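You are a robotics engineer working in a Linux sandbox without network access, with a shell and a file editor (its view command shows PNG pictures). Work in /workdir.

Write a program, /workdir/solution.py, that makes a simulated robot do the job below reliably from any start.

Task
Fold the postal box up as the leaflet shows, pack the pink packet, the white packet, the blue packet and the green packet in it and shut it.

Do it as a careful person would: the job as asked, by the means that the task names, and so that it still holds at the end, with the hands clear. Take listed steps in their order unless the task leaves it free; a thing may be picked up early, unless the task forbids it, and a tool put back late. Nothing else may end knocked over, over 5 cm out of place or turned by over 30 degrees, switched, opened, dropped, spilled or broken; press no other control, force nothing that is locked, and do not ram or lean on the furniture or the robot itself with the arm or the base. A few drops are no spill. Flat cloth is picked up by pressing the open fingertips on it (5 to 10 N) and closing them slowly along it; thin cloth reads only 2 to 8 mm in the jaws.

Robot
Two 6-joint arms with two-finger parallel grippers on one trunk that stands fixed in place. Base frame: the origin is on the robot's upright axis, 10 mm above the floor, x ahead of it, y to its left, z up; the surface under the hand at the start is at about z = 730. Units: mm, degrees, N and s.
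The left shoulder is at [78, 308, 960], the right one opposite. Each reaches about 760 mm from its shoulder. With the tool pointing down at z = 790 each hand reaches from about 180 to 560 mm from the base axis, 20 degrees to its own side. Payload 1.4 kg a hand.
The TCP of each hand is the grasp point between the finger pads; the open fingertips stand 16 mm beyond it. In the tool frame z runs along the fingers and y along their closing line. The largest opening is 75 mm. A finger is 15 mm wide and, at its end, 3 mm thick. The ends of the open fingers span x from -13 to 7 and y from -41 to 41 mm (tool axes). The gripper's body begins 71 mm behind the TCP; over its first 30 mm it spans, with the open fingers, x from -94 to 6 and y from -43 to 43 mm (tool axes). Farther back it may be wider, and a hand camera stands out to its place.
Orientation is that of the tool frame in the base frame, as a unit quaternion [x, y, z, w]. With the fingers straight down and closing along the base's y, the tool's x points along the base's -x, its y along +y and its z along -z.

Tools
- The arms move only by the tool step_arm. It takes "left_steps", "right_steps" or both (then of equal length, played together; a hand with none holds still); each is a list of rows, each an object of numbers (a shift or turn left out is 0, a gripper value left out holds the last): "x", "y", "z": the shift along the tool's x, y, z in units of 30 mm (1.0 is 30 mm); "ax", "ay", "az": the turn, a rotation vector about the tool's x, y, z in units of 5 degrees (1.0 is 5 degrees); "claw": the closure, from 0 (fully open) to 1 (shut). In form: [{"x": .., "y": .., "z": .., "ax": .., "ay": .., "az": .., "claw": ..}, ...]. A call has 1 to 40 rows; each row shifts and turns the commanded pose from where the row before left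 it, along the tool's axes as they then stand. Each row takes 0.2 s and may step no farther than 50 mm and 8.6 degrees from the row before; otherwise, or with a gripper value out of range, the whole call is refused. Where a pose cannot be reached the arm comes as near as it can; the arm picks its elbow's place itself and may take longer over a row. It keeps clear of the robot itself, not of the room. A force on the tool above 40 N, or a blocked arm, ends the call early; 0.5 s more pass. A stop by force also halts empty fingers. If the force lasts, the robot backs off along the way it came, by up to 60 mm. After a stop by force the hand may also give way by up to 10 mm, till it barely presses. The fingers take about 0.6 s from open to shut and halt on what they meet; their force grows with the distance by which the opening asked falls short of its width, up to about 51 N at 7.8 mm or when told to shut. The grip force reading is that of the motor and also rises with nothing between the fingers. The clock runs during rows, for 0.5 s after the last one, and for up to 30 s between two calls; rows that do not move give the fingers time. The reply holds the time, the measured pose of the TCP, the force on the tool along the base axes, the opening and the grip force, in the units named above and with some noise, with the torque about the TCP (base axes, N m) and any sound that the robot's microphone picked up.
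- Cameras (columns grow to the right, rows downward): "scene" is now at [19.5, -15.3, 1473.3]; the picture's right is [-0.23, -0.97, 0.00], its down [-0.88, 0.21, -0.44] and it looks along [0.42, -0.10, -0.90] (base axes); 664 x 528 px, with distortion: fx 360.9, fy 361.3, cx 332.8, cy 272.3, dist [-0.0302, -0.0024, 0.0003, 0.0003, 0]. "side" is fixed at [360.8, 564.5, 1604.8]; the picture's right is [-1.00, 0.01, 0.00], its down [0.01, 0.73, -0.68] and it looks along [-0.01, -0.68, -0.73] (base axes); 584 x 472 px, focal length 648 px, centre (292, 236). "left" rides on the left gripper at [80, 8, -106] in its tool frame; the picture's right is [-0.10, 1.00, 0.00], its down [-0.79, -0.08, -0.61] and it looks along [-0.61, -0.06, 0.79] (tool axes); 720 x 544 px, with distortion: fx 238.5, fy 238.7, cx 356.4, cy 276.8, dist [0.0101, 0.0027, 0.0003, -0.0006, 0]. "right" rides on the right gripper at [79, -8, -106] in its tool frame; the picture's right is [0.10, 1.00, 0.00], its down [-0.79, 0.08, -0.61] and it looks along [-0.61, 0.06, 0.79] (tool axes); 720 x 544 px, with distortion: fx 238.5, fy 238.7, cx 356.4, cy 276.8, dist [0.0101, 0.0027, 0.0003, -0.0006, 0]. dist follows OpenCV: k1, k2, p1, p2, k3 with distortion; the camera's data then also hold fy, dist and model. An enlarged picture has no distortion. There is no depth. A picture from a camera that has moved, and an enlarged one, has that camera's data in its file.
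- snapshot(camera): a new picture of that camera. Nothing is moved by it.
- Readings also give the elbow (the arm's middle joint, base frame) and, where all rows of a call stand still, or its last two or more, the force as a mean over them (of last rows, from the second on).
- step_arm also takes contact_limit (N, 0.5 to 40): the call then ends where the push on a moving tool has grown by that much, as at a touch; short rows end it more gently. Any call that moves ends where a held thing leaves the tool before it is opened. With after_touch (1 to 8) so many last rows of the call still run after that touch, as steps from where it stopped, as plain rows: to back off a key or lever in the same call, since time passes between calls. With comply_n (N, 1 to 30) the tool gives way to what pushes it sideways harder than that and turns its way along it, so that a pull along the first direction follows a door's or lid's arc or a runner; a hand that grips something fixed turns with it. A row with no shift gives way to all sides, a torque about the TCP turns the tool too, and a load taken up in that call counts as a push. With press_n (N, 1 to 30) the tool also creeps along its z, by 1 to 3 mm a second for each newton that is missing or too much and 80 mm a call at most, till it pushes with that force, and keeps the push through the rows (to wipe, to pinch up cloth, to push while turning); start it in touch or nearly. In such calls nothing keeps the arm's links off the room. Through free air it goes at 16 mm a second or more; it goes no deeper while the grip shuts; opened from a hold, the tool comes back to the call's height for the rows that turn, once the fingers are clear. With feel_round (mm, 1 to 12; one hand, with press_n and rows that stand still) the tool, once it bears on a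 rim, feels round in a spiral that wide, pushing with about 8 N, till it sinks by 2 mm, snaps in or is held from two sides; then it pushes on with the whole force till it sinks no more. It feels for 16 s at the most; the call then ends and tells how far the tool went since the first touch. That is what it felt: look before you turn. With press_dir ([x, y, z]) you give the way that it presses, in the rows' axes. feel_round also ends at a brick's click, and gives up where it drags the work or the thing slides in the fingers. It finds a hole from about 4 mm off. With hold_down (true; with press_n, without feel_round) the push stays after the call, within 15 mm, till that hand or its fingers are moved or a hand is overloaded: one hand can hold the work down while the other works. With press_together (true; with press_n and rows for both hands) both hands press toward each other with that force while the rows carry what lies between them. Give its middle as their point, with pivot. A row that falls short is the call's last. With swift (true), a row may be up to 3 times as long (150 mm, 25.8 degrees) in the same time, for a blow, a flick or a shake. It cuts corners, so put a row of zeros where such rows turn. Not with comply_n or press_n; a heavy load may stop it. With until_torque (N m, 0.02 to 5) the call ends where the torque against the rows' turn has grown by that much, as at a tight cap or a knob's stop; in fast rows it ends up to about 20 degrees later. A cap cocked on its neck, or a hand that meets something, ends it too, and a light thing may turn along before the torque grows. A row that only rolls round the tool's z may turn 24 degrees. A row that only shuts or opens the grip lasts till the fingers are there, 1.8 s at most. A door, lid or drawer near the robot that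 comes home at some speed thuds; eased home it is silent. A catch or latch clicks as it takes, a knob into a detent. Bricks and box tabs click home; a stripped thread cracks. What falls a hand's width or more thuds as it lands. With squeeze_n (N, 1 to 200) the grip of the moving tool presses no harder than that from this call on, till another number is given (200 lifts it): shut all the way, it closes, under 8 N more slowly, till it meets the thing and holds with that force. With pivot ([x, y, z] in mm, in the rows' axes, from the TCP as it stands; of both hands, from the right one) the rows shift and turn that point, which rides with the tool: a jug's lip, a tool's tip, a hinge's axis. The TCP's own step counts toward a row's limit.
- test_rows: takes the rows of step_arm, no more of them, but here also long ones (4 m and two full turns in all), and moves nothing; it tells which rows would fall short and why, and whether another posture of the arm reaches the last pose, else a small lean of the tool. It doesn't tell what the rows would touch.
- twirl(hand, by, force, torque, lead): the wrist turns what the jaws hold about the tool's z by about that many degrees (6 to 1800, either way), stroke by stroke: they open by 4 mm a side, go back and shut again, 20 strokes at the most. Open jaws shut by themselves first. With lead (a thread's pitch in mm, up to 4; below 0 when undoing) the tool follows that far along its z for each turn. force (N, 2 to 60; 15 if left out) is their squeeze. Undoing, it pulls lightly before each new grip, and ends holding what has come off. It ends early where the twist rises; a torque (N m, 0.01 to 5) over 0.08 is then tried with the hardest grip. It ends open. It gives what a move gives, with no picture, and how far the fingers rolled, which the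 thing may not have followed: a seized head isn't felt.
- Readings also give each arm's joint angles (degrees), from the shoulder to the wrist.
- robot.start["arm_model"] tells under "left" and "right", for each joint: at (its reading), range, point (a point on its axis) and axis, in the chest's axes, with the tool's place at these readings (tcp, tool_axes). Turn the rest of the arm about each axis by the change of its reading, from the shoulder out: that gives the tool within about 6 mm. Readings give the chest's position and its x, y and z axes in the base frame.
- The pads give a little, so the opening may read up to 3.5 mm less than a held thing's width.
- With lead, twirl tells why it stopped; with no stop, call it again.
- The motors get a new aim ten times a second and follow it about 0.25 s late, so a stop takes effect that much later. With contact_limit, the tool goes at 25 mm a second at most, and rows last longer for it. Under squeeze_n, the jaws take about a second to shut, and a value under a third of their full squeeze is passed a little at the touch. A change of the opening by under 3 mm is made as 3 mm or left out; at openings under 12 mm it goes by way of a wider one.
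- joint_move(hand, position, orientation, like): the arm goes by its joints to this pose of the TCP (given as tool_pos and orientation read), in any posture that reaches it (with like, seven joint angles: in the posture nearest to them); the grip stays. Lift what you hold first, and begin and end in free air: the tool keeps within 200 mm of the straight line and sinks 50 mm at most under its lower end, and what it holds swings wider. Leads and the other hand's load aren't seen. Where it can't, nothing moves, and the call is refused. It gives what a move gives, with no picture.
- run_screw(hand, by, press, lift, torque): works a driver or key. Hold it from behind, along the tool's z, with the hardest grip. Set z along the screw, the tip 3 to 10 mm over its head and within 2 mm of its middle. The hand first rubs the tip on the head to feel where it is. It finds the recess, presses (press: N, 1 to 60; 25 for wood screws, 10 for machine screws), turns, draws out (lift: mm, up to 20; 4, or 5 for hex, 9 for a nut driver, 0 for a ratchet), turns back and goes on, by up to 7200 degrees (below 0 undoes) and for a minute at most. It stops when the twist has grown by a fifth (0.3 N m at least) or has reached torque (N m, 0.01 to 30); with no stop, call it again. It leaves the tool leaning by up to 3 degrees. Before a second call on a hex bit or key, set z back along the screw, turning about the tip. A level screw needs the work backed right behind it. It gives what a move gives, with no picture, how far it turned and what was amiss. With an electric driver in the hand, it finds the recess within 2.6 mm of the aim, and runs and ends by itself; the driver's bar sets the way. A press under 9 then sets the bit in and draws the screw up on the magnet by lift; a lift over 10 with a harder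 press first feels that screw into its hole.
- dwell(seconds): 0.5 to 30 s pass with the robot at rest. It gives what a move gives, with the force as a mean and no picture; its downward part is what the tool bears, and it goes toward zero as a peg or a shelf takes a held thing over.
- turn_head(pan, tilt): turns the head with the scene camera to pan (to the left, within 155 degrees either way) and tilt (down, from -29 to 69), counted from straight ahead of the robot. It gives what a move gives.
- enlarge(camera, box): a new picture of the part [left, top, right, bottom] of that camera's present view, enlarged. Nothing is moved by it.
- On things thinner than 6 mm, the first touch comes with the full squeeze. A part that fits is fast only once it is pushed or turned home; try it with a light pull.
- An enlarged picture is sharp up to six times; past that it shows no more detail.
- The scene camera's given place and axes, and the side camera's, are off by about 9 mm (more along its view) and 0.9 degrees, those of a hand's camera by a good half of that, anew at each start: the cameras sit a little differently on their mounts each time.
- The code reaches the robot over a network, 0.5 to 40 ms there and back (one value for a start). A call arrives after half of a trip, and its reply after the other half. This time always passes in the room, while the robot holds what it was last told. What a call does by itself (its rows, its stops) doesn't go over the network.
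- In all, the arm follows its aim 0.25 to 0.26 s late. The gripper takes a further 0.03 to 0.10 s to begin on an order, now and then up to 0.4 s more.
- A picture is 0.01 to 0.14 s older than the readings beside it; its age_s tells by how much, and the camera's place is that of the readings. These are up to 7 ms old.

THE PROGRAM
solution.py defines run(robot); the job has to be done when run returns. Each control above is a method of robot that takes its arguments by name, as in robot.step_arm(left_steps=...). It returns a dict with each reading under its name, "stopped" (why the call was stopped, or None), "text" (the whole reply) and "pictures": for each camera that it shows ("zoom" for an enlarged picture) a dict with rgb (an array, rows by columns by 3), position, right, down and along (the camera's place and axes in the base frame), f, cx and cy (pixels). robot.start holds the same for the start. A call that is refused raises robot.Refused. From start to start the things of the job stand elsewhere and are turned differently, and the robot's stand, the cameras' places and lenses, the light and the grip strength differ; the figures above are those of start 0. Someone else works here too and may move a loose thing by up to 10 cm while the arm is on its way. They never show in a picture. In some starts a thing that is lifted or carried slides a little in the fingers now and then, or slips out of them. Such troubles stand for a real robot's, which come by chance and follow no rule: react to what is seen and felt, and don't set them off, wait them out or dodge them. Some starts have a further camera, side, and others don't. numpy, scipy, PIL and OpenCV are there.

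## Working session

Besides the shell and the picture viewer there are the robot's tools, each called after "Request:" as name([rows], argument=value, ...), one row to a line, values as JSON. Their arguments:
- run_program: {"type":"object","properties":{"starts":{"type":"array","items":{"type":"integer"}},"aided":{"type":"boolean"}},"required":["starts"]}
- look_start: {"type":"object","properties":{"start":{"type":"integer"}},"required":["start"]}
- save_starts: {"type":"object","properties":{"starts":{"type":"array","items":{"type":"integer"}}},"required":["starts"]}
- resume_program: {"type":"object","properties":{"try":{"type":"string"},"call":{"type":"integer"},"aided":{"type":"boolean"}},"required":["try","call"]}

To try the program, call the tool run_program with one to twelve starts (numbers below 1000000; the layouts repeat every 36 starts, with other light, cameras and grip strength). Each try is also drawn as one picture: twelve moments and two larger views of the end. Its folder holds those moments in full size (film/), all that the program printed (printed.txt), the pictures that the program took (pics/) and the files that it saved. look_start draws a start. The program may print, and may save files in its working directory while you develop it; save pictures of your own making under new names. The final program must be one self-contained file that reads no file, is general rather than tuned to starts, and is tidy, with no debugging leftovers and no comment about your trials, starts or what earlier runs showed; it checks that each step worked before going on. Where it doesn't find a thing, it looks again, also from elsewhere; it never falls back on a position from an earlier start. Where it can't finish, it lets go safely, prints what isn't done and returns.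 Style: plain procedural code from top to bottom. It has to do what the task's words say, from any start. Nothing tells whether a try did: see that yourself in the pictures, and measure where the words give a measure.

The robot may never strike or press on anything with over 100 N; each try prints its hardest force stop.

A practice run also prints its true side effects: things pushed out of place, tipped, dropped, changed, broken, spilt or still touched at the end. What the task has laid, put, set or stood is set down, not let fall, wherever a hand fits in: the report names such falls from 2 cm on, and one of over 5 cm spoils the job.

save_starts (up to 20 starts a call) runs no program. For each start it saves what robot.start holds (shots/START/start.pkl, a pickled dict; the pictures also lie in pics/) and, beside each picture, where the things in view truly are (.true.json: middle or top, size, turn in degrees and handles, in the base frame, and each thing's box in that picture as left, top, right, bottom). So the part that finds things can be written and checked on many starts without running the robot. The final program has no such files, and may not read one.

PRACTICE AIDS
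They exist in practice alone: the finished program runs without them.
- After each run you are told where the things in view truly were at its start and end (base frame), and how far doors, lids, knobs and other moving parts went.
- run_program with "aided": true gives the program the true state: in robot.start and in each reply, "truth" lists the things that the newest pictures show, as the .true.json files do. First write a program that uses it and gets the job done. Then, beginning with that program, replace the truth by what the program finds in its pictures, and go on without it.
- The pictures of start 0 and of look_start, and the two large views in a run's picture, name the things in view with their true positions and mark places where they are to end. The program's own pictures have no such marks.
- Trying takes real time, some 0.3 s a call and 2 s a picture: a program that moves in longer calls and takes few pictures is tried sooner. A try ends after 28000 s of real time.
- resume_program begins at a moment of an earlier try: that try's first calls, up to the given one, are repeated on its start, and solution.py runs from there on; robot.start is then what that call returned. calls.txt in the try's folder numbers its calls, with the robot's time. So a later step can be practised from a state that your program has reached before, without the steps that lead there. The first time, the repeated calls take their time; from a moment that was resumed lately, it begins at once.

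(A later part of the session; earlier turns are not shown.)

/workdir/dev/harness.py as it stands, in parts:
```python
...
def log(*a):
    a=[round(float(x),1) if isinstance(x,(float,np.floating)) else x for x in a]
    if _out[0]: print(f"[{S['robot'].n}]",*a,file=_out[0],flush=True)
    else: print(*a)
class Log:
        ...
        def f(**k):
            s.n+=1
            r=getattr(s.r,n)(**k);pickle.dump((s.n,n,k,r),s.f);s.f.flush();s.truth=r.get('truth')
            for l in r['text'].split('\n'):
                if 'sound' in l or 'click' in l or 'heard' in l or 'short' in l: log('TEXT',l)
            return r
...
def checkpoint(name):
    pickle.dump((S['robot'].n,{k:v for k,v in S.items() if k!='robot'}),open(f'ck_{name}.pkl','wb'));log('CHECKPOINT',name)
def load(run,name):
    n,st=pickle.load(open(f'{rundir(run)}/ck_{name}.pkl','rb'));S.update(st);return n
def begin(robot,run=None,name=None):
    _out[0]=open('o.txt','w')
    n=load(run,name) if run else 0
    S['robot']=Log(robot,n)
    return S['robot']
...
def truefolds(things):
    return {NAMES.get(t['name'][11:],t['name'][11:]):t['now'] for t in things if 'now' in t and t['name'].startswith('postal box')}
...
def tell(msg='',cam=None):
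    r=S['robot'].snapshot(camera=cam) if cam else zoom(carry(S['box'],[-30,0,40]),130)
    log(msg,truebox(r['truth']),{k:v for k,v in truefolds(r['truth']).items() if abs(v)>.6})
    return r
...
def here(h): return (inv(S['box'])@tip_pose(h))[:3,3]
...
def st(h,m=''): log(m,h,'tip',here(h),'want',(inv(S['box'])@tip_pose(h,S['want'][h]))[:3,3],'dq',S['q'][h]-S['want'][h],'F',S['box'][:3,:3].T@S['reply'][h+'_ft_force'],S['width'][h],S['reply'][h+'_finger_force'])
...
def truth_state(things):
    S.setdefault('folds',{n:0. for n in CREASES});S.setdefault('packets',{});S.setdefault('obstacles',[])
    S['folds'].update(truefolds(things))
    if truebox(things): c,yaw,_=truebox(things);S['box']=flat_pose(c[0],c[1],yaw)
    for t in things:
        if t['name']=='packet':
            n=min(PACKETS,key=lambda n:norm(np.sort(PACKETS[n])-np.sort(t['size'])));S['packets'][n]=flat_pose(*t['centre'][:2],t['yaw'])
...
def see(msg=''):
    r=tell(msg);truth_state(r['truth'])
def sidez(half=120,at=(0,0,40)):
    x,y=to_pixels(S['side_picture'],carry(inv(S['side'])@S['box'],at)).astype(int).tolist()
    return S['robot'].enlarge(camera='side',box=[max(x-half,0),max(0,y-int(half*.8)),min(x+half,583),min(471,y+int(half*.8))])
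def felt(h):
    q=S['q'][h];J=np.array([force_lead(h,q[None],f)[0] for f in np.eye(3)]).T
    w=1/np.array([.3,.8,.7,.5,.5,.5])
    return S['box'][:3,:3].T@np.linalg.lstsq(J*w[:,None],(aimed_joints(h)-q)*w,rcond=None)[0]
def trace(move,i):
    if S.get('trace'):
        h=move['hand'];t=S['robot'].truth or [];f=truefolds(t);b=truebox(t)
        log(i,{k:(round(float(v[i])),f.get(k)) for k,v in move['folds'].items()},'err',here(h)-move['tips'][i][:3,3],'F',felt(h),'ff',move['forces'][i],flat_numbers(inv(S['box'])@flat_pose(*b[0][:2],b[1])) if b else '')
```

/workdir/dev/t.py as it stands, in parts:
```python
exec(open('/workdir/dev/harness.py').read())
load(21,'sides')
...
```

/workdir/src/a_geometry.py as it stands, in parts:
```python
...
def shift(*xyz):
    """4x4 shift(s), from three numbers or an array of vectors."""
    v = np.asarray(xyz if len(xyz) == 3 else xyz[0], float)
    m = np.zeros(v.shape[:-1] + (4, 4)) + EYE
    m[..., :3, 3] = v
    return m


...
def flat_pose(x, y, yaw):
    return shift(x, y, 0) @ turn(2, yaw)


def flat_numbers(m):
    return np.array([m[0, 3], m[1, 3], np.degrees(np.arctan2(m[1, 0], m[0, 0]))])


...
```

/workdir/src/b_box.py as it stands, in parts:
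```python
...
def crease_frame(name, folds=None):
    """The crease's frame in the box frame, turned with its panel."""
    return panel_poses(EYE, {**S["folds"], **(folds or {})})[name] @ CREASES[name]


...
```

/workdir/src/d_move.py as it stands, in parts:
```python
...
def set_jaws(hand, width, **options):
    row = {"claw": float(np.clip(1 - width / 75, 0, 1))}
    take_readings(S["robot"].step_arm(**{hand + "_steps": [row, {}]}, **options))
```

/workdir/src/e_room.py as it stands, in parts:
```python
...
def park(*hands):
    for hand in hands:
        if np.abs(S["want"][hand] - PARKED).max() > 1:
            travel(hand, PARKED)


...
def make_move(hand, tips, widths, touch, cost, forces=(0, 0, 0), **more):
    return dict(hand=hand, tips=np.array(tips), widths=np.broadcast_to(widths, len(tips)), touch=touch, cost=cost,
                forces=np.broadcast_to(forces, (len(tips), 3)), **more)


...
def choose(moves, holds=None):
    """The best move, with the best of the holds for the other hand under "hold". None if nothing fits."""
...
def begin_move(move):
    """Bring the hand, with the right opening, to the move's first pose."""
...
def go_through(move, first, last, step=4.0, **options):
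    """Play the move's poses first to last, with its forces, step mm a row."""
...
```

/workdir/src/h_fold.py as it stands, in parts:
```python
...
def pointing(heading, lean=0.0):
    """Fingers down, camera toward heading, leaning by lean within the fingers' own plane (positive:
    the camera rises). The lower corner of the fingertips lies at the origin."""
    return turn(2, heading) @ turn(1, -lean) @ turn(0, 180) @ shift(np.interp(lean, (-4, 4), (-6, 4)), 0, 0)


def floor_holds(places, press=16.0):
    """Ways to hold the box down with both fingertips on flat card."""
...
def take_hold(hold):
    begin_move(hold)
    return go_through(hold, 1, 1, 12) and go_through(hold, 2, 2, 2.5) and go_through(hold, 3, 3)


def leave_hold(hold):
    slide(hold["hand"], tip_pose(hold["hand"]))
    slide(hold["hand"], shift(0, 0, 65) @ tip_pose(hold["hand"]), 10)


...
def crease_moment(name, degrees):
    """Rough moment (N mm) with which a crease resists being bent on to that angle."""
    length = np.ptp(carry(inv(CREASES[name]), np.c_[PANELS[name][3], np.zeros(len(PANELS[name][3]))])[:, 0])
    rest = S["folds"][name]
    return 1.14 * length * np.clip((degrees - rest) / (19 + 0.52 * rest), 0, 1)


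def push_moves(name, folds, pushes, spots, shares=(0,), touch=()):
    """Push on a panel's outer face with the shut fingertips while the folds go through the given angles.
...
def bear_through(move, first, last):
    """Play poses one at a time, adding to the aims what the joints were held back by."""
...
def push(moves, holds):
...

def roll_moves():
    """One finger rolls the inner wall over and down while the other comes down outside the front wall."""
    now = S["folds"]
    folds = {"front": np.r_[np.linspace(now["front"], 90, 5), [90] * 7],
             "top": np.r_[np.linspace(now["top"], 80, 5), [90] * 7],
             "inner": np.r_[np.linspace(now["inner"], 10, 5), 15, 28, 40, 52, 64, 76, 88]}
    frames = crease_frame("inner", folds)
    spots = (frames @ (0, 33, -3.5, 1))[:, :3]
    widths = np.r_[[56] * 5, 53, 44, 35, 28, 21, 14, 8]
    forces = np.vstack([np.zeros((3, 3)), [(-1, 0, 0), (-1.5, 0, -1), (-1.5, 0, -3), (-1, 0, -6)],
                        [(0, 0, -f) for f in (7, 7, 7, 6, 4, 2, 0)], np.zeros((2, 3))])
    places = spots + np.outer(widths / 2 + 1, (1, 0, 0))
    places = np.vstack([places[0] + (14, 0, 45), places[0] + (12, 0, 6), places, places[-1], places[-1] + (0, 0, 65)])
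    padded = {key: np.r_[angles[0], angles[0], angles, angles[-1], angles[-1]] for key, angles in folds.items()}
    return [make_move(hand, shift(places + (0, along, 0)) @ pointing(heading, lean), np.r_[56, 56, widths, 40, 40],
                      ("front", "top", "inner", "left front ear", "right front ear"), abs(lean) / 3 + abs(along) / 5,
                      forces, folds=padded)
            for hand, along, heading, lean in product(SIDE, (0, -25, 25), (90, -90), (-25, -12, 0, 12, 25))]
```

```bash
cd /workdir; dev/o
```

```text
/workdir/runs/025_start25
[268]  ([387.0, -2.0, 736.0], 60.0, 0) {}
[277] 2 {'left side': (70, 80.7)} err [-3.2  1.9 -6.9] F [ 0.2 -0.2 -0.1] ff [-0.  0.  0.] [0. 0. 0.]
[278] 3 {'left side': (80, 80.7)} err [1.7 0.8 1.1] F [-0.5 -0.1  0.5] ff [-0.  0.  0.] [0. 0. 0.]
[279] 4 {'left side': (91, 85.4)} err [ 1.1 -1.1  0.2] F [-0.1  0.8 -0. ] ff [-0.   0.9 -0. ] [0. 0. 0.]
[280] 5 {'left side': (101, 98.8)} err [ 0.8  1.2 -0.1] F [-0.9  1.7  0.3] ff [-0.   1.9 -0.4] [0. 0. 0.]
[282] 6 {'left side': (111, 108.1)} err [0.8 0.7 0.1] F [-0.7  2.3 -0.3] ff [-0.   2.7 -1. ] [0. 0. 0.]
[283] 7 {'left side': (121, 120.4)} err [-0.4  1.7 -1.1] F [-0.9  2.7 -0.8] ff [-0.   3.3 -2. ] [0. 0. 0.]
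[284] 8 {'left side': (132, 131.1)} err [-2.5  1.9 -2.4] F [-0.7  2.8 -1.7] ff [-0.   3.6 -3.2] [0. 0. 0.]
[285] 9 {'left side': (142, 135.3)} err [-1.8 -1.6  0.4] F [-0.1  3.2 -3.7] ff [-0.   3.5 -4.5] [0. 0. 0.]
[286] 9 {'left side': (142, 135.2)} err [-1.7 -1.3 -0.4] F [ 0.6  3.8 -4.7] ff [-0.   3.5 -4.5] [0. 0. 0.]
[289] left side 1 135.2 80.7 80.7
[290] 2 {'left side': (70, 80.7)} err [-5.1  1.1 -9.3] F [ 0.3  0.1 -0.2] ff [-0.  0.  0.] [0. 0. 0.]
[291] 3 {'left side': (80, 80.7)} err [ 2.1 -0.1  3.2] F [-0.   0.1 -0.1] ff [-0.  0.  0.] [0. 0. 0.]
[292] 4 {'left side': (91, 84.1)} err [-0.3 -1.5  0.3] F [-0.2  1.5 -0.5] ff [-0.   0.9 -0. ] [0. 0. 0.]
[293] 5 {'left side': (101, 97.9)} err [-0.2  0.6  0.1] F [-0.1  2.2 -1.3] ff [-0.   1.9 -0.4] [0. 0. 0.]
[295] 6 {'left side': (111, 110.4)} err [-0.1  1.8 -0.8] F [-0.3  2.7 -1.3] ff [-0.   2.7 -1. ] [0. 0. 0.]
[296] 7 {'left side': (121, 122.5)} err [-0.6  3.  -1.8] F [-0.6  3.  -1.3] ff [-0.   3.3 -2. ] [0. 0. 0.]
[297] 8 {'left side': (132, 131.7)} err [-1.   2.3 -1.9] F [-0.8  3.1 -1.4] ff [-0.   3.6 -3.2] [0. 0. 0.]
[298] 9 {'left side': (142, 135.6)} err [-0.6 -1.   0.5] F [ 0.3  3.4 -2.5] ff [-0.   3.5 -4.5] [0. 0. 0.]
[299] 9 {'left side': (142, 135.7)} err [-0.5 -0.9  0.5] F [ 0.4  3.3 -2.5] ff [-0.   3.5 -4.5] [0. 0. 0.]
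[302] left side 30 135.7 80.7 80.7
[303] 2 {'left side': (70, 80.7)} err [-3.2  3.2 -5.2] F [-0.1 -0.2  0.6] ff [-0.  0.  0.] [0. 0. 0.]
[304] 3 {'left side': (80, 80.7)} err [-0.1 -0.4  0.6] F [0.1 0.2 1.2] ff [-0.  0.  0.] [0. 0. 0.]
[305] 4 {'left side': (91, 85.2)} err [-0.4 -1.2 -0.7] F [-0.2  1.1 -0. ] ff [-0.   0.9 -0. ] [0. 0. 0.]
[306] 5 {'left side': (101, 98.8)} err [ 0.   1.  -1.3] F [-0.3  1.8 -0.1] ff [-0.   1.9 -0.4] [0. 0. 0.]
[308] 6 {'left side': (111, 110.0)} err [-0.2  1.4 -1.9] F [-0.2  2.3  0.1] ff [-0.   2.7 -1. ] [0. 0. 0.]
[309] 7 {'left side': (121, 120.1)} err [-1.2  2.  -0.8] F [-0.3  3.2  0.2] ff [-0.   3.3 -2. ] [0. 0. 0.]
[310] 8 {'left side': (132, 130.4)} err [-1.   1.6 -1. ] F [-0.   2.9 -2. ] ff [-0.   3.6 -3.2] [0. 0. 0.]
[311] 9 {'left side': (142, 136.0)} err [-0.9 -0.5  0.8] F [ 0.1  3.  -3.5] ff [-0.   3.5 -4.5] [0. 0. 0.]
[312] 9 {'left side': (142, 135.8)} err [-1.  -0.5  0.3] F [ 0.1  3.7 -3.4] ff [-0.   3.5 -4.5] [0. 0. 0.]
[316] left side 60 135.7 80.7 80.7
[317] 2 {'left side': (70, 80.7)} err [-2.4  1.1 -6.5] F [ 0.1 -0.1  0.4] ff [-0.  0.  0.] [0. 0. 0.]
[318] 3 {'left side': (80, 80.7)} err [0.4 1.  2.5] F [0.  0.2 1.2] ff [-0.  0.  0.] [0. 0. 0.]
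[319] 4 {'left side': (91, 84.2)} err [ 0.5 -1.7 -0.3] F [-0.  1.  0.] ff [-0.   0.9 -0. ] [0. 0. 0.]
[320] 5 {'left side': (101, 98.9)} err [-0.4  1.2 -0.5] F [-0.2  1.9  0.3] ff [-0.   1.9 -0.4] [0. 0. 0.]
[322] 6 {'left side': (111, 108.7)} err [-1.  1. -1.] F [ 0.   2.5 -0.6] ff [-0.   2.7 -1. ] [0. 0. 0.]
[323] 7 {'left side': (121, 120.5)} err [-1.   1.5 -1.4] F [-0.8  3.2 -1. ] ff [-0.   3.3 -2. ] [0. 0. 0.]
[324] 8 {'left side': (132, 128.2)} err [-1.3  0.2 -0.9] F [-0.3  3.4 -2.1] ff [-0.   3.6 -3.2] [0. 0. 0.]
[325] 9 {'left side': (142, 136.1)} err [-1.5 -0.6 -0.4] F [ 0.6  3.7 -2.9] ff [-0.   3.5 -4.5] [0. 0. 0.]
[326] 9 {'left side': (142, 136.4)} err [-1.  -0.8 -0.4] F [ 0.8  3.8 -3.1] ff [-0.   3.5 -4.5] [0. 0. 0.]
[332] left side 120 136.3 80.7 80.7
[336]  ([387.0, -2.0, 736.0], 60.0, 0) {'left side': 80.7, 'right side': 78.9, 'right front ear': -3.3, 'left back ear': -2.4, 'left front ear': -2.5, 'right back ear': -3.4}
[347] 2 {'right side': (70, 78.9)} err [-0.8 -0.3 -0.9] F [-0.6 -0.7 -1.7] ff [ 0. -0.  0.] [0. 0. 0.]
[348] 3 {'right side': (80, 79.2)} err [-0.  -1.   3.2] F [0.7 0.2 1.2] ff [ 0.  -0.1  0. ] [0. 0. 0.]
[349] 4 {'right side': (91, 86.6)} err [-0.   0.2 -0.7] F [-1.1 -2.6 -2.4] ff [ 0.  -1.1 -0. ] [0. 0. 0.]
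[350] 5 {'right side': (101, 95.7)} err [-0.1  0.9 -1.2] F [-0.1 -2.1 -0.8] ff [ 0.  -2.1 -0.4] [0. 0. 0.]
[352] 6 {'right side': (111, 108.9)} err [ 1.9 -0.8 -1.6] F [ 0.2 -1.8  0.4] ff [ 0.  -2.9 -1.1] [0. 0. 0.]
[353] 7 {'right side': (121, 117.0)} err [ 1.1  0.5 -0.9] F [-1.3 -4.5 -3.7] ff [ 0.  -3.5 -2.1] [0. 0. 0.]
[354] 8 {'right side': (132, 130.0)} err [ 1.  -0.6 -1.3] F [-1.3 -4.2 -2.9] ff [ 0.  -3.8 -3.4] [0. 0. 0.]
[355] 9 {'right side': (142, 137.6)} err [ 0.6  1.1 -0.4] F [-1.4 -3.8 -4. ] ff [ 0.  -3.5 -4.5] [0. 0. 0.]
[356] 9 {'right side': (142, 138.5)} err [ 0.8  0.8 -0.9] F [-0.5 -2.6 -2.4] ff [ 0.  -3.5 -4.5] [0. 0. 0.]
[359] right side 1 138.5 79.6 79.6
[360] 2 {'right side': (70, 79.6)} err [ 0.2  0.2 -0.1] F [-1.4 -1.3 -2.3] ff [ 0. -0.  0.] [0. 0. 0.]
[361] 3 {'right side': (80, 79.6)} err [-0.4  0.5 -0.4] F [-1.2 -0.9 -0.8] ff [ 0.  -0.1  0. ] [0. 0. 0.]
[362] 4 {'right side': (91, 86.6)} err [ 0.4 -0.2 -0.4] F [-0.8 -1.8 -1.3] ff [ 0.  -1.1 -0. ] [0. 0. 0.]
[363] 5 {'right side': (101, 97.5)} err [ 0.  -0.5  0.1] F [-0.4 -1.8  0.5] ff [ 0.  -2.1 -0.4] [0. 0. 0.]
[365] 6 {'right side': (111, 108.4)} err [ 1.8 -1.4  0.3] F [-1.8 -4.9 -3.3] ff [ 0.  -2.9 -1.1] [0. 0. 0.]
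[366] 7 {'right side': (121, 118.1)} err [ 1.3 -0.7  0.1] F [-1.9 -5.1 -4.4] ff [ 0.  -3.5 -2.1] [0. 0. 0.]
[367] 8 {'right side': (132, 129.3)} err [ 1.1 -1.  -0.3] F [-1.8 -4.6 -3.3] ff [ 0.  -3.8 -3.4] [0. 0. 0.]
[368] 9 {'right side': (142, 138.7)} err [ 0.8 -0.1 -0.1] F [-1.8 -4.2 -4.4] ff [ 0.  -3.5 -4.5] [0. 0. 0.]
[369] 9 {'right side': (142, 138.9)} err [ 0.9 -0.1 -0. ] F [-1.5 -3.4 -3.8] ff [ 0.  -3.5 -4.5] [0. 0. 0.]
[372] right side 1 138.9 80.2 80.1
[373] 2 {'right side': (70, 80.1)} err [ 0.1 -0.4 -2. ] F [-1.  -1.1 -1.9] ff [ 0. -0.  0.] [0. 0. 0.]
[374] 3 {'right side': (80, 80.1)} err [-1.3  0.1  2.5] F [0.7 1.2 1.9] ff [ 0.  -0.1  0. ] [0. 0. 0.]
[375] 4 {'right side': (91, 85.4)} err [ 0.7  0.4 -1.6] F [1.  0.3 1. ] ff [ 0.  -1.1 -0. ] [0. 0. 0.]
[376] 5 {'right side': (101, 93.6)} err [-0.2  1.5 -1. ] F [-0.1 -1.4 -0.1] ff [ 0.  -2.1 -0.4] [0. 0. 0.]
[378] 6 {'right side': (111, 108.0)} err [ 0.1 -0.3 -1.3] F [ 0.2 -1.7  0.3] ff [ 0.  -2.9 -1.1] [0. 0. 0.]
[379] 7 {'right side': (121, 116.7)} err [ 1.2  0.2 -0.4] F [-0.  -3.3 -1.1] ff [ 0.  -3.5 -2.1] [0. 0. 0.]
[380] 8 {'right side': (132, 127.3)} err [ 1.1  0.6 -0.1] F [-0.3 -3.2 -1.2] ff [ 0.  -3.8 -3.4] [0. 0. 0.]
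[381] 9 {'right side': (142, 137.9)} err [1.4 0.4 0. ] F [-1.4 -4.1 -3.8] ff [ 0.  -3.5 -4.5] [0. 0. 0.]
[382] 9 {'right side': (142, 138.5)} err [ 1.   0.3 -0.5] F [-1.5 -4.1 -3.7] ff [ 0.  -3.5 -4.5] [0. 0. 0.]
[385] right side 1 138.5 80.2 80.1
[386] 2 {'right side': (70, 80.1)} err [ 0.1 -0.  -0.2] F [-0.8 -0.6 -1.5] ff [ 0. -0.  0.] [0. 0. 0.]
[387] 3 {'right side': (80, 80.1)} err [ 0.3 -0.4 -0.3] F [-0.1  0.4  0.9] ff [ 0.  -0.1  0. ] [0. 0. 0.]
[388] 4 {'right side': (91, 86.7)} err [-0.  -0.4 -1.5] F [-0.3 -1.2 -0.5] ff [ 0.  -1.1 -0. ] [0. 0. 0.]
[389] 5 {'right side': (101, 95.5)} err [ 0.6  0.7 -0.5] F [-0.5 -1.3  0.3] ff [ 0.  -2.1 -0.4] [0. 0. 0.]
[391] 6 {'right side': (111, 108.2)} err [ 1.5 -1.   0.2] F [-1.5 -4.3 -3. ] ff [ 0.  -2.9 -1.1] [0. 0. 0.]
[392] 7 {'right side': (121, 119.5)} err [ 0.5 -2.  -0. ] F [-1.4 -4.2 -2.3] ff [ 0.  -3.5 -2.1] [0. 0. 0.]
[393] 8 {'right side': (132, 126.8)} err [1.3 0.5 0.3] F [-1.7 -4.4 -5. ] ff [ 0.  -3.8 -3.4] [0. 0. 0.]
[394] 9 {'right side': (142, 137.9)} err [ 0.9 -0.3  0.2] F [-2.2 -4.4 -5.5] ff [ 0.  -3.5 -4.5] [0. 0. 0.]
[395] 9 {'right side': (142, 138.1)} err [ 0.7 -0.1  0.2] F [-2.1 -3.8 -5.7] ff [ 0.  -3.5 -4.5] [0. 0. 0.]
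[398] right side 1 138.2 80.2 80.1
[399] 2 {'right side': (70, 80.1)} err [-1.4 -0.4 -2.9] F [1.1 1.2 1.3] ff [ 0. -0.  0.] [0. 0. 0.]
[400] 3 {'right side': (80, 80.2)} err [ 0.5 -2.1  2.3] F [3.4 4.3 6.1] ff [ 0.  -0.1  0. ] [0. 0. 0.]
[401] 4 {'right side': (91, 87.6)} err [ 0.  -0.7  0.3] F [ 0.1 -1.1 -0.4] ff [ 0.  -1.1 -0. ] [0. 0. 0.]
[402] 5 {'right side': (101, 97.2)} err [ 0.6 -0.5 -0.6] F [-0.1 -2.3 -1. ] ff [ 0.  -2.1 -0.4] [0. 0. 0.]
[404] 6 {'right side': (111, 105.1)} err [ 2.   0.9 -0.5] F [-1.6 -4.1 -3.6] ff [ 0.  -2.9 -1.1] [ 0.  0. -1.]
[405] 7 {'right side': (121, 118.6)} err [ 0.8 -0.6 -1.2] F [-0.5 -3.1 -2.3] ff [ 0.  -3.5 -2.1] [ 0.  0. -1.]
[406] 8 {'right side': (132, 127.2)} err [ 1.8  0.4 -0.3] F [-0.4 -2.4 -1.6] ff [ 0.  -3.8 -3.4] [ 0.  0. -1.]
[407] 9 {'right side': (142, 138.0)} err [ 0.8  0.7 -0.5] F [-1.4 -3.  -3.8] ff [ 0.  -3.5 -4.5] [ 0.  0. -1.]
[408] 9 {'right side': (142, 137.6)} err [ 0.8  1.1 -0.2] F [-0.7 -2.  -2.5] ff [ 0.  -3.5 -4.5] [ 0.  0. -1.]
[411] right side 1 137.6 80.1 80.1
[412] 2 {'right side': (70, 80.1)} err [ 0.5 -0.4  0.5] F [-2.  -2.1 -3.6] ff [ 0. -0.  0.] [ 0.  0. -1.]
[413] 3 {'right side': (80, 80.1)} err [-1.2  0.6 -0.7] F [-0.8 -0.5 -1.3] ff [ 0.  -0.1  0. ] [ 0.  0. -1.]
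[414] 4 {'right side': (91, 86.9)} err [ 0.3 -0.7 -1. ] F [-0.1 -1.1 -1.1] ff [ 0.  -1.1 -0. ] [ 0.  0. -1.]
[415] 5 {'right side': (101, 94.8)} err [ 0.4  0.6 -0.8] F [-1.2 -3.7 -2.8] ff [ 0.  -2.1 -0.4] [ 0.  0. -1.]
[417] 6 {'right side': (111, 107.2)} err [-0.2 -0.7  1. ] F [-0.3 -2.9 -0.9] ff [ 0.  -2.9 -1.1] [ 0.  0. -1.]
[418] 7 {'right side': (121, 117.8)} err [ 1.3 -1.   0.8] F [ 0.8 -1.4  0.4] ff [ 0.  -3.5 -2.1] [ 0.  0. -1.]
[419] 8 {'right side': (132, 130.0)} err [ 1.  -2.1  0. ] F [-0.9 -3.5 -3. ] ff [ 0.  -3.8 -3.4] [ 0.  0. -1.]
[420] 9 {'right side': (142, 137.6)} err [ 0.9 -0.6  0.7] F [-1.1 -2.8 -4.9] ff [ 0.  -3.5 -4.5] [ 0.  0. -1.]
[421] 9 {'right side': (142, 138.0)} err [ 0.9 -0.6  0.4] F [-1.2 -2.8 -4.6] ff [ 0.  -3.5 -4.5] [ 0.  0. -1.]
[424] right side 1 138.0 80.1 80.1
[428]  ([387.0, -2.0, 736.0], 59.0, 0) {'left back ear': -2.4, 'right side': 80.1, 'right front ear': -3.6, 'left side': 80.6, 'right back ear': -3.8}
[431]  ([387.0, -2.0, 736.0], 59.0, 0) {}
[433] {}
[435] {}
[437] {}
[439] {}
[439] CHECKPOINT sides
```

```bash
cd /workdir; python3 - <<'E'
p='src/h_fold.py';s=open(p).read()
s=s[:s.index('def roll_moves')]+'''def roll_moves():
    """One finger rolls the inner wall over and down while the other comes down outside the front wall."""
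    now = S["folds"]
    front, top, inner, widths, pushes = np.array([
        (now["front"], now["top"], now["inner"], 0, 0), (2, 18, 8, 0, 5), (6, 28, 14, 0, 6), (10, 40, 14, 0, 5.5),
        (13, 52, 14, 0, 5), (16, 64, 14, 0, 4.7), (20, 75, 14, 0, 5.5), (30, 80, 14, 0, 6), (42, 82, 14, 20, 6),
        (54, 83, 14, 40, 6), (66, 84, 14, 56, 6), (78, 84, 14, 56, 6.5), (88, 84, 14, 56, 7), (91, 90, 20, 53, 7),
        (90, 90, 34, 41, 7), (90, 90, 48, 32, 6), (90, 90, 62, 24, 4), (90, 90, 76, 15, 2), (90, 90, 88, 7, 0)]).T
    folds = {"front": front, "top": top, "inner": inner}
    frames = crease_frame("inner", folds)
    by_edge = (frames @ (0, 46.2, -1.5, 1))[:, :3] + (3.5, 0, -12)
    by_edge[:, 2] = np.maximum(by_edge[:, 2], 2)
    by_face = (frames @ (0, 34, -1.5, 1))[:, :3] + np.outer(front + top + inner < 180, (2, 0, 0))
    places = np.where((front + top + inner < 98)[:, None], by_edge, by_face) + np.outer(widths / 2, (1, 0, 0))
    forces = -pushes[:, None] * crease_frame("front", folds)[:, :3, 1]
    forces = np.vstack([np.zeros((2, 3)), forces, np.zeros((2, 3))])
    places = np.vstack([places[0] + (12, 0, 50), places[0] + (10, 0, 3), places, places[-1], places[-1] + (0, 0, 65)])
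    padded = {key: np.r_[angles[0], angles[0], angles, angles[-1], angles[-1]] for key, angles in folds.items()}
    return [make_move(hand, shift(places + (0, along, 0)) @ pointing(heading, lean), np.r_[0, 0, widths, 40, 40],
                      ("table", "front", "top", "inner", "left front ear", "right front ear"), abs(lean) / 3 + abs(along) / 5,
                      forces, folds=padded)
            for hand, along, heading, lean in product(SIDE, (0, -22, 22), (90, -90), (-25, -12, 0, 12, 25))]
'''
open(p,'w').write(s)
p='dev/harness.py';s=open(p).read()
s=s.replace("S.update(st);return n","S.update(st);S['trace']=0;return n")
s=s.replace("log(i,{k:(round(float(v[i])),f.get(k)) for k,v in move['folds'].items()},'err',here(h)-move['tips'][i][:3,3],'F',felt(h),'ff',move['forces'][i],flat_numbers(inv(S['box'])@flat_pose(*b[0][:2],b[1])) if b else '')","""R=lambda v:' '.join(f'{x:.0f}' for x in v)
        log(i,' '.join(f"{short(k)} {v[i]:.0f}/{f.get(k,np.nan):.0f}" for k,v in move['folds'].items()),' '.join(f'{short(k)} {f.get(k,np.nan):.0f}' for k in S.get('watch',())),'| err',R(here(h)-move['tips'][i][:3,3]),'| F',R(felt(h)),'| box',R(flat_numbers(inv(S['box'])@flat_pose(*b[0][:2],b[1]))) if b else '',b and b[2])""")
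s=s.replace("{k:v for k,v in truefolds(r['truth']).items() if abs(v)>.6}","sf(truefolds(r['truth']))")
s+='''def short(k): return ''.join(w[0] for w in k.split()).upper() if ' ' in k else k
def sf(f): return ' '.join(f'{short(k)} {f[k]:.0f}' for k in CREASES if abs(f.get(k,0))>.6)
def seeall(msg=''):
    for p,h in (((100,0,30),70),((-100,0,30),70),((-250,0,30),70)):
        try: truth_state(sidez(h,p)['truth'])
        except Exception as e: pass
    log(msg,flat_numbers(S['box']),sf(S['folds']))
'''
open(p,'w').write(s)
E
cat > solution.py <<'E'
exec(open('/workdir/dev/harness.py').read())
def run(robot):
    robot=begin(robot,24,'lift');see()
    for name in ('left side','right side'):
        s=1 if name[0]=='r' else -1
        a=np.linspace(S['folds'][name],90,3)
        log(push(push_moves(name,{name:a},crease_moment(name,a)/50,[(0,35),(-40,35),(40,35)]),floor_holds([(x,y*s) for x in (-115,-50,50,115) for y in (-50,10)],10)));see()
    park(*SIDE);see()
    checkpoint('lift')
    S['trace']=1;S['watch']=('left side','right side','left front ear','right front ear')
    move=choose(roll_moves(),floor_holds([(x,y) for x in (-150,-100,-50,0) for y in (-40,0,40)],20))
    log(move['hand'],move['score'],move['path'][2])
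    take_hold(move['hold']);begin_move(move);go_through(move,1,1,10)
    for a,b in ((2,12),):
        bear_through(move,2,20);sidez(80,(100,0,30))
    set_jaws(move['hand'],0);st(move['hand']);tell();sidez(80,(100,0,30))
    set_jaws(move['hand'],40);go_through(move,22,22,8);leave_hold(move['hold'])
    park('left','right');see();seeall()
    checkpoint('front')
E
```

```text
(no output)
```

Request:
resume_program(try="024_start25", call=360, aided=true)

```text
start 25: the program ran to its end; ended at 713 s after 82 calls; force stops 0; side effects: none; picture: runs/026_start25/film.png
truly, at the start (base frame, mm): postal box middle [399.0, -1.0, 736.0], turned 151.0 degrees; packet middle [579.0, 335.0, 748.0], turned -2.0 degrees; postal box inside top [398.0, -2.0, 738.0], turned 151.0 degrees; packet middle [517.0, 255.0, 744.0], turned 3.0 degrees; packet middle [587.0, 162.0, 745.0], turned -153.0 degrees; packet middle [694.0, 255.0, 749.0], turned -61.0 degrees; postal box back wall middle [344.0, -103.0, 736.0], turned to -0.0 degrees (shut 90.0, open 0.0); postal box right back ear middle [229.0, -40.0, 736.0], turned to 0.0 degrees (shut 90.0, open 0.0); postal box lid middle [291.0, -200.0, 736.0], turned to 0.0 degrees (shut 90.0, open 0.0); postal box right side middle [284.0, 61.0, 736.0], turned to 0.0 degrees (shut 90.0, open 0.0); postal box right lid wing middle [183.0, -145.0, 736.0], turned to 0.0 degrees (shut 90.0, open 0.0); postal box left back ear middle [459.0, -164.0, 736.0], turned to 0.0 degrees (shut 90.0, open 0.0); postal box left side middle [514.0, -63.0, 736.0], turned to 0.0 degrees (shut 90.0, open 0.0); postal box right front ear middle [340.0, 165.0, 736.0], turned to -0.0 degrees (shut 90.0, open 0.0); postal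 box left lid wing middle [395.0, -260.0, 736.0], turned to 0.0 degrees (shut 90.0, open 0.0); postal box front wall middle [454.0, 101.0, 736.0], turned to -0.0 degrees (shut 90.0, open 0.0)
truly, at the end (base frame, mm): postal box middle [385.0, 0.0, 736.0], turned 151.0 degrees; packet middle [579.0, 335.0, 748.0], turned -2.0 degrees; postal box inside top [385.0, -1.0, 738.0], turned 151.0 degrees; packet middle [517.0, 255.0, 744.0], turned 3.0 degrees; packet middle [587.0, 162.0, 745.0], turned -153.0 degrees; packet middle [694.0, 255.0, 749.0], turned -61.0 degrees; plywood divider middle [93.0, -647.0, 793.0], turned -127.0 degrees; plywood divider middle [71.0, -677.0, 793.0], turned -127.0 degrees; postal box lid flap middle [222.0, -289.0, 736.0], turned to 0.0 degrees (shut 90.0, open 0.0); plywood divider middle [48.0, -708.0, 793.0], turned -127.0 degrees; plywood divider middle [25.0, -738.0, 793.0], turned -127.0 degrees; postal box left lid wing middle [378.0, -259.0, 736.0], turned to 0.1 degrees (shut 90.0, open 0.0); divider holder middle [48.0, -708.0, 747.0], turned -127.0 degrees; postal box lid middle [274.0, -197.0, 736.0], turned to 0.0 degrees (shut 90.0, open 0.0); plywood divider middle [3.0, -769.0, 793.0], turned -127.0 degrees
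truly, parts that move: postal box back wall turns from 90 (shut) to 0 (open) degrees: -0 at the start, -0 to 0.1 on the way, 0.1 at the end; postal box right back ear turns from 90 (shut) to 0 (open) degrees: 0 at the start, -3.5 to 0 on the way, -3.5 at the end; postal box lid turns from 90 (shut) to 0 (open) degrees: 0 at the start, 0 to 0 on the way, 0 at the end; postal box right side turns from 90 (shut) to 0 (open) degrees: 0 at the start, 0 to 84.4 on the way, 79.2 at the end; postal box right lid wing turns from 90 (shut) to 0 (open) degrees: 0 at the start, 0 to 0.1 on the way, 0.1 at the end; postal box left back ear turns from 90 (shut) to 0 (open) degrees: 0 at the start, 0 to 84.1 on the way, 84 at the end; postal box left side turns from 90 (shut) to 0 (open) degrees: 0 at the start, 0 to 87.7 on the way, 81 at the end; postal box right front ear turns from 90 (shut) to 0 (open) degrees: -0 at the start, -0 to 81.1 on the way, 81 at the end
```

```bash
cd /workdir; dev/o; python3 dev/mont.py last zoom -7:-1 3 480
```

```text
/workdir/runs/026_start25
[361]  ([385.0, 0.0, 736.0], 61.0, 0) 
[361] push right 50.0 9.3 [ 20.   56.3  69.7  42.   57.  -33.6] [ 21.2  53.6  74.   39.6  57.3 -32.2] [ 0.5  0.3 -0.8] [-0.9  0.1 -0.5]
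[373] pushed ([385.0, 0.0, 736.0], 61.0, 0) RS 69 RFE 81 RBE -4 LS 88 LFE 82 LBE 84
[376] True
[377]  ([385.0, 0.0, 736.0], 61.0, 0) RS 69 RFE 81 RBE -4 LS 81 LFE 82 LBE 84
[377] push left 49.5 9.9 [ 22.5  19.2 151.2 -14.1  44.3 -86. ] [ 22.8  19.6 148.3 -11.9  44.4 -85.7] [-0.7 -0.4 -0.6] [ 0.7 -0.2 -0.7]
[392] pushed ([385.0, 0.0, 736.0], 61.0, 0) top 9 RS 84 RFE 81 RBE -4 LS 81 LBE 84
[395] True
[396]  ([385.0, 0.0, 736.0], 61.0, 0) top 9 RS 79 RFE 81 RBE -4 LS 81 LBE 84
[399]  ([385.0, 0.0, 736.0], 61.0, 0) 
[399] CHECKPOINT lift
[399] left 59.4 [ 17.6  62.9  61.2  58.4  88.9 -12.1]
[406] 2 front -0/-0 top 9/9 inner 2/2 LS nan RS nan LFE 82 RFE 81 | err -0 -2 0 | F -0 0 -1 | box 0 0 0 0
[408] 3 front 2/2 top 18/13 inner 8/6 LS nan RS nan LFE 82 RFE 81 | err -1 -1 -2 | F -5 0 4 | box 0 0 0 0
[409] 4 front 6/8 top 28/22 inner 14/12 LS nan RS nan LFE 82 RFE 81 | err -0 -0 3 | F -6 0 1 | box 0 0 0 0
[410] 5 front 10/11 top 40/28 inner 14/16 LS nan RS nan LFE 82 RFE 81 | err 3 -0 0 | F -6 -0 2 | box 0 0 0 0
[411] 6 front 13/7 top 52/53 inner 14/17 LS nan RS nan LFE 82 RFE 81 | err -0 0 -1 | F -5 0 -0 | box 0 0 0 0
[412] 7 front 16/8 top 64/77 inner 14/16 LS nan RS nan LFE 82 RFE 81 | err -8 1 -2 | F -4 0 -0 | box 0 0 0 0
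[413] 8 front 20/11 top 75/87 inner 14/15 LS nan RS nan LFE 82 RFE 81 | err -5 -0 -4 | F -4 -0 0 | box 0 0 0 0
[414] 9 front 30/-0 top 80/46 inner 14/3 LS nan RS 79 LFE 82 RFE 81 | err -18 2 -2 | F -1 -1 2 | box 0 0 0 0
[415] 10 front 42/-0 top 82/45 inner 14/3 LS nan RS nan LFE 82 RFE 81 | err -4 2 -5 | F 1 -1 0 | box 0 0 0 0
[416] 11 front 54/-0 top 83/45 inner 14/3 LS nan RS nan LFE 82 RFE 81 | err 3 2 -3 | F 0 -1 2 | box 0 0 0 0
[418] 12 front 66/-0 top 84/45 inner 14/3 LS nan RS nan LFE 82 RFE 81 | err 6 -3 -2 | F -0 -0 -0 | box 0 0 0 0
[419] 13 front 78/-0 top 84/45 inner 14/3 LS nan RS 79 LFE 82 RFE 81 | err 8 3 -3 | F 0 0 -3 | box 0 0 0 0
[420] 14 front 88/-0 top 84/45 inner 14/3 LS nan RS 79 LFE 82 RFE 81 | err 8 -1 -3 | F 0 0 -3 | box 0 0 0 0
[422] 15 front 91/-0 top 90/45 inner 20/3 LS nan RS 79 LFE 82 RFE 81 | err 4 2 -2 | F -0 0 -2 | box 0 0 0 0
[423] 16 front 90/-0 top 90/45 inner 34/3 LS 81 RS nan LFE 82 RFE 81 | err 3 -3 0 | F -1 -0 -1 | box 0 0 0 0
[424] 17 front 90/-0 top 90/45 inner 48/3 LS nan RS 79 LFE 82 RFE 81 | err -0 3 -1 | F -0 0 -1 | box 0 0 0 0
[425] 18 front 90/-0 top 90/45 inner 62/3 LS 81 RS nan LFE 82 RFE 81 | err -1 -8 10 | F 0 -0 -1 | box 0 0 0 0
[426] 19 front 90/-0 top 90/45 inner 76/3 LS nan RS 79 LFE 82 RFE 81 | err -1 2 5 | F 0 0 -2 | box 0 0 0 0
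[427] 20 front 90/-0 top 90/45 inner 88/3 LS 81 RS nan LFE 82 RFE 81 | err 2 -2 7 | F 0 -0 -0 | box 0 0 0 0
[428] 20 front 90/-0 top 90/45 inner 88/3 LS nan RS 79 LFE 82 RFE 81 | err -1 1 4 | F -0 0 -3 | box 0 0 0 0
[430]  left tip [83.9  2.  17.9] want [85.6 -0.9 15.6] dq [ 0.1 -0.5  0.6  0.3 -0.2  0.1] F [1.1 2.3 1.5] 0.0 41.9
[431]  ([385.0, 0.0, 736.0], 61.0, 0) top 45 inner 3 RS 79 RFE 81 LFE 82 LBE 84
[439]  ([385.0, 0.0, 736.0], 61.0, 0) 
[442]  [385.   0.  61.] top 9 inner 2 RS 79 RFE 81 RBE -4 LS 81 LFE 82 LBE 84
[442] CHECKPOINT front
/workdir/runs/026_start25 6
```

View /workdir/dev/a.png

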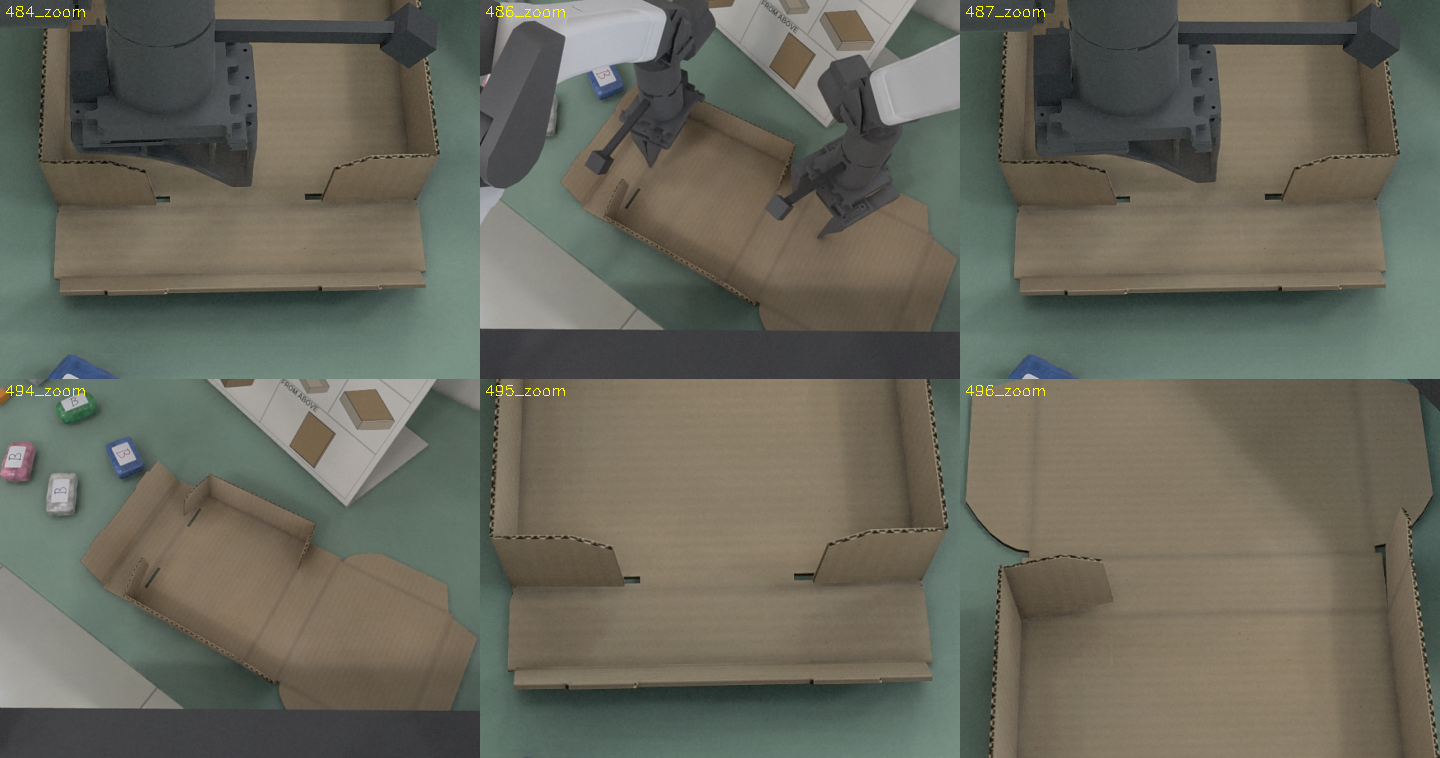

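```bash
cd /workdir; python3 - <<'E'
p='src/h_fold.py';s=open(p).read()
a=s.index('        (now["front"], now["top"], now["inner"], 0, 0)');b=s.index('        (90, 90, 34, 41, 7)')
s=s[:a]+'''        (now["front"], now["top"], now["inner"], 0, 0), (3, 16, 8, 0, 5), (8, 24, 13, 0, 6), (16, 32, 15, 0, 5.5),
        (25, 40, 15, 0, 5), (35, 46, 15, 0, 4.7), (46, 50, 15, 0, 4.7), (57, 55, 15, 20, 5), (65, 61, 15, 40, 5.5),
        (72, 67, 15, 53, 6), (78, 73, 15, 53, 6), (83, 79, 15, 53, 6.5), (87, 84, 15, 53, 7), (90, 90, 20, 50, 7),
'''+s[b:]
s=s.replace("(frames @ (0, 34, -1.5, 1))","(frames @ (0, 31, -1.5, 1))")
open(p,'w').write(s)
E
cat > solution.py <<'E'
exec(open('/workdir/dev/harness.py').read())
def run(robot):
    robot=begin(robot,26,'lift');see()
    S['trace']=1;S['watch']=('left side','right side','left front ear','right front ear')
    move=choose(roll_moves(),floor_holds([(x,y) for x in (-150,-100,-50,0) for y in (-40,0,40)],20))
    log(move['hand'],move['score'],move['path'][2])
    take_hold(move['hold']);begin_move(move);go_through(move,1,1,10)
    bear_through(move,2,20);sidez(80,(100,0,30))
    set_jaws(move['hand'],0);st(move['hand']);tell();sidez(80,(100,0,30))
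    set_jaws(move['hand'],40);go_through(move,22,22,8);see();leave_hold(move['hold'])
    park('left','right');see();sidez(80,(100,0,30))
    checkpoint('front')
E
```

```text
(no output)
```

Request:
resume_program(try="026_start25", call=399, aided=true)

```text
start 25: the program ran to its end; ended at 715 s after 42 calls; force stops 0; side effects: none; picture: runs/027_start25/film.png
truly, at the start (base frame, mm): postal box middle [399.0, -1.0, 736.0], turned 151.0 degrees; packet middle [579.0, 335.0, 748.0], turned -2.0 degrees; postal box inside top [398.0, -2.0, 738.0], turned 151.0 degrees; packet middle [517.0, 255.0, 744.0], turned 3.0 degrees; packet middle [587.0, 162.0, 745.0], turned -153.0 degrees; packet middle [694.0, 255.0, 749.0], turned -61.0 degrees; postal box back wall middle [344.0, -103.0, 736.0], turned to -0.0 degrees (shut 90.0, open 0.0); postal box right back ear middle [229.0, -40.0, 736.0], turned to 0.0 degrees (shut 90.0, open 0.0); postal box lid middle [291.0, -200.0, 736.0], turned to 0.0 degrees (shut 90.0, open 0.0); postal box right side middle [284.0, 61.0, 736.0], turned to 0.0 degrees (shut 90.0, open 0.0); postal box right lid wing middle [183.0, -145.0, 736.0], turned to 0.0 degrees (shut 90.0, open 0.0); postal box left back ear middle [459.0, -164.0, 736.0], turned to 0.0 degrees (shut 90.0, open 0.0); postal box left side middle [514.0, -63.0, 736.0], turned to 0.0 degrees (shut 90.0, open 0.0); postal box right front ear middle [340.0, 165.0, 736.0], turned to -0.0 degrees (shut 90.0, open 0.0); postal box left lid wing middle [395.0, -260.0, 736.0], turned to 0.0 degrees (shut 90.0, open 0.0); postal box front wall middle [454.0, 101.0, 736.0], turned to -0.0 degrees (shut 90.0, open 0.0)
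truly, at the end (base frame, mm): postal box middle [385.0, 0.0, 736.0], turned 151.0 degrees; packet middle [579.0, 335.0, 748.0], turned -2.0 degrees; postal box inside top [385.0, -1.0, 738.0], turned 151.0 degrees; packet middle [517.0, 255.0, 744.0], turned 3.0 degrees; packet middle [587.0, 162.0, 745.0], turned -153.0 degrees; packet middle [694.0, 255.0, 749.0], turned -61.0 degrees; plywood divider middle [93.0, -647.0, 793.0], turned -127.0 degrees; plywood divider middle [71.0, -677.0, 793.0], turned -127.0 degrees; postal box lid flap middle [222.0, -289.0, 736.0], turned to 0.0 degrees (shut 90.0, open 0.0); plywood divider middle [48.0, -708.0, 793.0], turned -127.0 degrees; postal box left lid wing middle [378.0, -259.0, 736.0], turned to 0.1 degrees (shut 90.0, open 0.0); plywood divider middle [25.0, -738.0, 793.0], turned -127.0 degrees; divider holder middle [48.0, -708.0, 747.0], turned -127.0 degrees; postal box lid middle [274.0, -197.0, 736.0], turned to 0.0 degrees (shut 90.0, open 0.0); plywood divider middle [3.0, -769.0, 793.0], turned -127.0 degrees
truly, parts that move: postal box back wall turns from 90 (shut) to 0 (open) degrees: -0 at the start, -0 to 3.5 on the way, -0 at the end; postal box right back ear turns from 90 (shut) to 0 (open) degrees: 0 at the start, -3.5 to 0 on the way, -3.5 at the end; postal box lid turns from 90 (shut) to 0 (open) degrees: 0 at the start, 0 to 0 on the way, 0 at the end; postal box right side turns from 90 (shut) to 0 (open) degrees: 0 at the start, 0 to 84.4 on the way, 79.2 at the end; postal box right lid wing turns from 90 (shut) to 0 (open) degrees: 0 at the start, 0 to 0.1 on the way, 0.1 at the end; postal box left back ear turns from 90 (shut) to 0 (open) degrees: 0 at the start, 0 to 84.1 on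 the way, 84 at the end; postal box left side turns from 90 (shut) to 0 (open) degrees: 0 at the start, 0 to 87.7 on the way, 81 at the end; postal box right front ear turns from 90 (shut) to 0 (open) degrees: -0 at the start, -0 to 81.1 on the way, 81 at the end
```

```bash
cd /workdir; dev/o; python3 dev/mont.py last zoom 1,2,5,6 4 400
```

```text
/workdir/runs/027_start25
[400]  ([385.0, 0.0, 736.0], 61.0, 0) 
[400] left 59.4 [ 17.6  62.9  61.2  58.4  88.9 -12.1]
[407] 2 front -0/-0 top 9/9 inner 2/2 LS nan RS nan LFE 82 RFE 81 | err -1 2 -0 | F -0 0 -2 | box 0 0 0 0
[409] 3 front 3/1 top 16/12 inner 8/5 LS nan RS nan LFE 82 RFE 81 | err -1 3 -4 | F -5 -1 4 | box 0 0 0 0
[410] 4 front 8/9 top 24/21 inner 13/12 LS nan RS nan LFE 82 RFE 81 | err -2 2 3 | F -5 -1 2 | box 0 0 0 0
[411] 5 front 16/14 top 32/28 inner 15/15 LS nan RS nan LFE 82 RFE 81 | err 3 2 -1 | F -6 -0 1 | box 0 0 0 0
[412] 6 front 25/16 top 40/52 inner 15/17 LS nan RS nan LFE 82 RFE 81 | err -4 2 -3 | F -5 -2 1 | box 0 0 0 0
[413] 7 front 35/16 top 46/66 inner 15/17 LS nan RS nan LFE 82 RFE 81 | err 1 2 -6 | F -4 -2 1 | box 0 0 0 1
[414] 8 front 46/15 top 50/82 inner 15/16 LS nan RS nan LFE 82 RFE 81 | err 1 -0 -0 | F -4 -2 2 | box 0 0 0 4
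[415] 9 front 57/0 top 55/43 inner 15/3 LS 81 RS nan LFE 82 RFE 81 | err -17 -7 -5 | F -1 -1 1 | box 0 0 0 0
[417] 10 front 65/0 top 61/43 inner 15/3 LS nan RS nan LFE 82 RFE 81 | err 1 -3 -1 | F 1 -0 2 | box 0 0 0 0
[418] 11 front 72/0 top 67/43 inner 15/3 LS nan RS nan LFE 82 RFE 81 | err 3 2 -5 | F 0 0 -2 | box 0 0 0 0
[419] 12 front 78/0 top 73/43 inner 15/3 LS nan RS nan LFE 82 RFE 81 | err 3 -0 1 | F -0 0 -1 | box 0 0 0 0
[420] 13 front 83/0 top 79/43 inner 15/3 LS 81 RS nan LFE 82 RFE 81 | err 4 -2 0 | F -0 0 -3 | box 0 0 0 0
[421] 14 front 87/0 top 84/43 inner 15/3 LS nan RS 79 LFE 82 RFE 81 | err 2 3 -5 | F -0 0 -3 | box 0 0 0 0
[422] 15 front 90/0 top 90/43 inner 20/3 LS nan RS 79 LFE 82 RFE 81 | err 3 0 -0 | F -0 0 -3 | box 0 0 0 0
[423] 16 front 90/0 top 90/43 inner 34/3 LS nan RS 79 LFE 82 RFE 81 | err 1 0 0 | F -0 0 -3 | box 0 0 0 0
[424] 17 front 90/0 top 90/43 inner 48/3 LS nan RS 79 LFE 82 RFE 81 | err 1 1 2 | F -0 -0 -3 | box 0 0 0 0
[425] 18 front 90/0 top 90/43 inner 62/3 LS 81 RS nan LFE 82 RFE 81 | err -0 -2 4 | F 0 0 -2 | box 0 0 0 0
[426] 19 front 90/0 top 90/43 inner 76/3 LS 81 RS nan LFE 82 RFE 81 | err -1 -2 6 | F 0 0 -1 | box 0 0 0 0
[427] 20 front 90/0 top 90/43 inner 88/3 LS 81 RS nan LFE 82 RFE 81 | err 0 -2 7 | F 0 0 -1 | box 0 0 0 0
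[428] 20 front 90/0 top 90/43 inner 88/3 LS 81 RS nan LFE 82 RFE 81 | err -1 -3 5 | F -0 0 -2 | box 0 0 0 0
[430]  left tip [85.3  0.2 20.2] want [85.7 -0.9 18.6] dq [ 0.1 -0.  -0.3  0.6 -0.  -0.1] F [0.5 4.2 0.7] 0.0 41.7
[431]  ([385.0, 0.0, 736.0], 61.0, 0) top 43 inner 3 RS 79 RFE 81 LFE 82 LBE 84
[435]  ([385.0, 0.0, 736.0], 61.0, 0) top 43 inner 3 RFE 81 RBE -4 LFE 82 LBE 84
[440]  ([385.0, 0.0, 736.0], 61.0, 0) 
[441] CHECKPOINT front
/workdir/runs/027_start25 4
```

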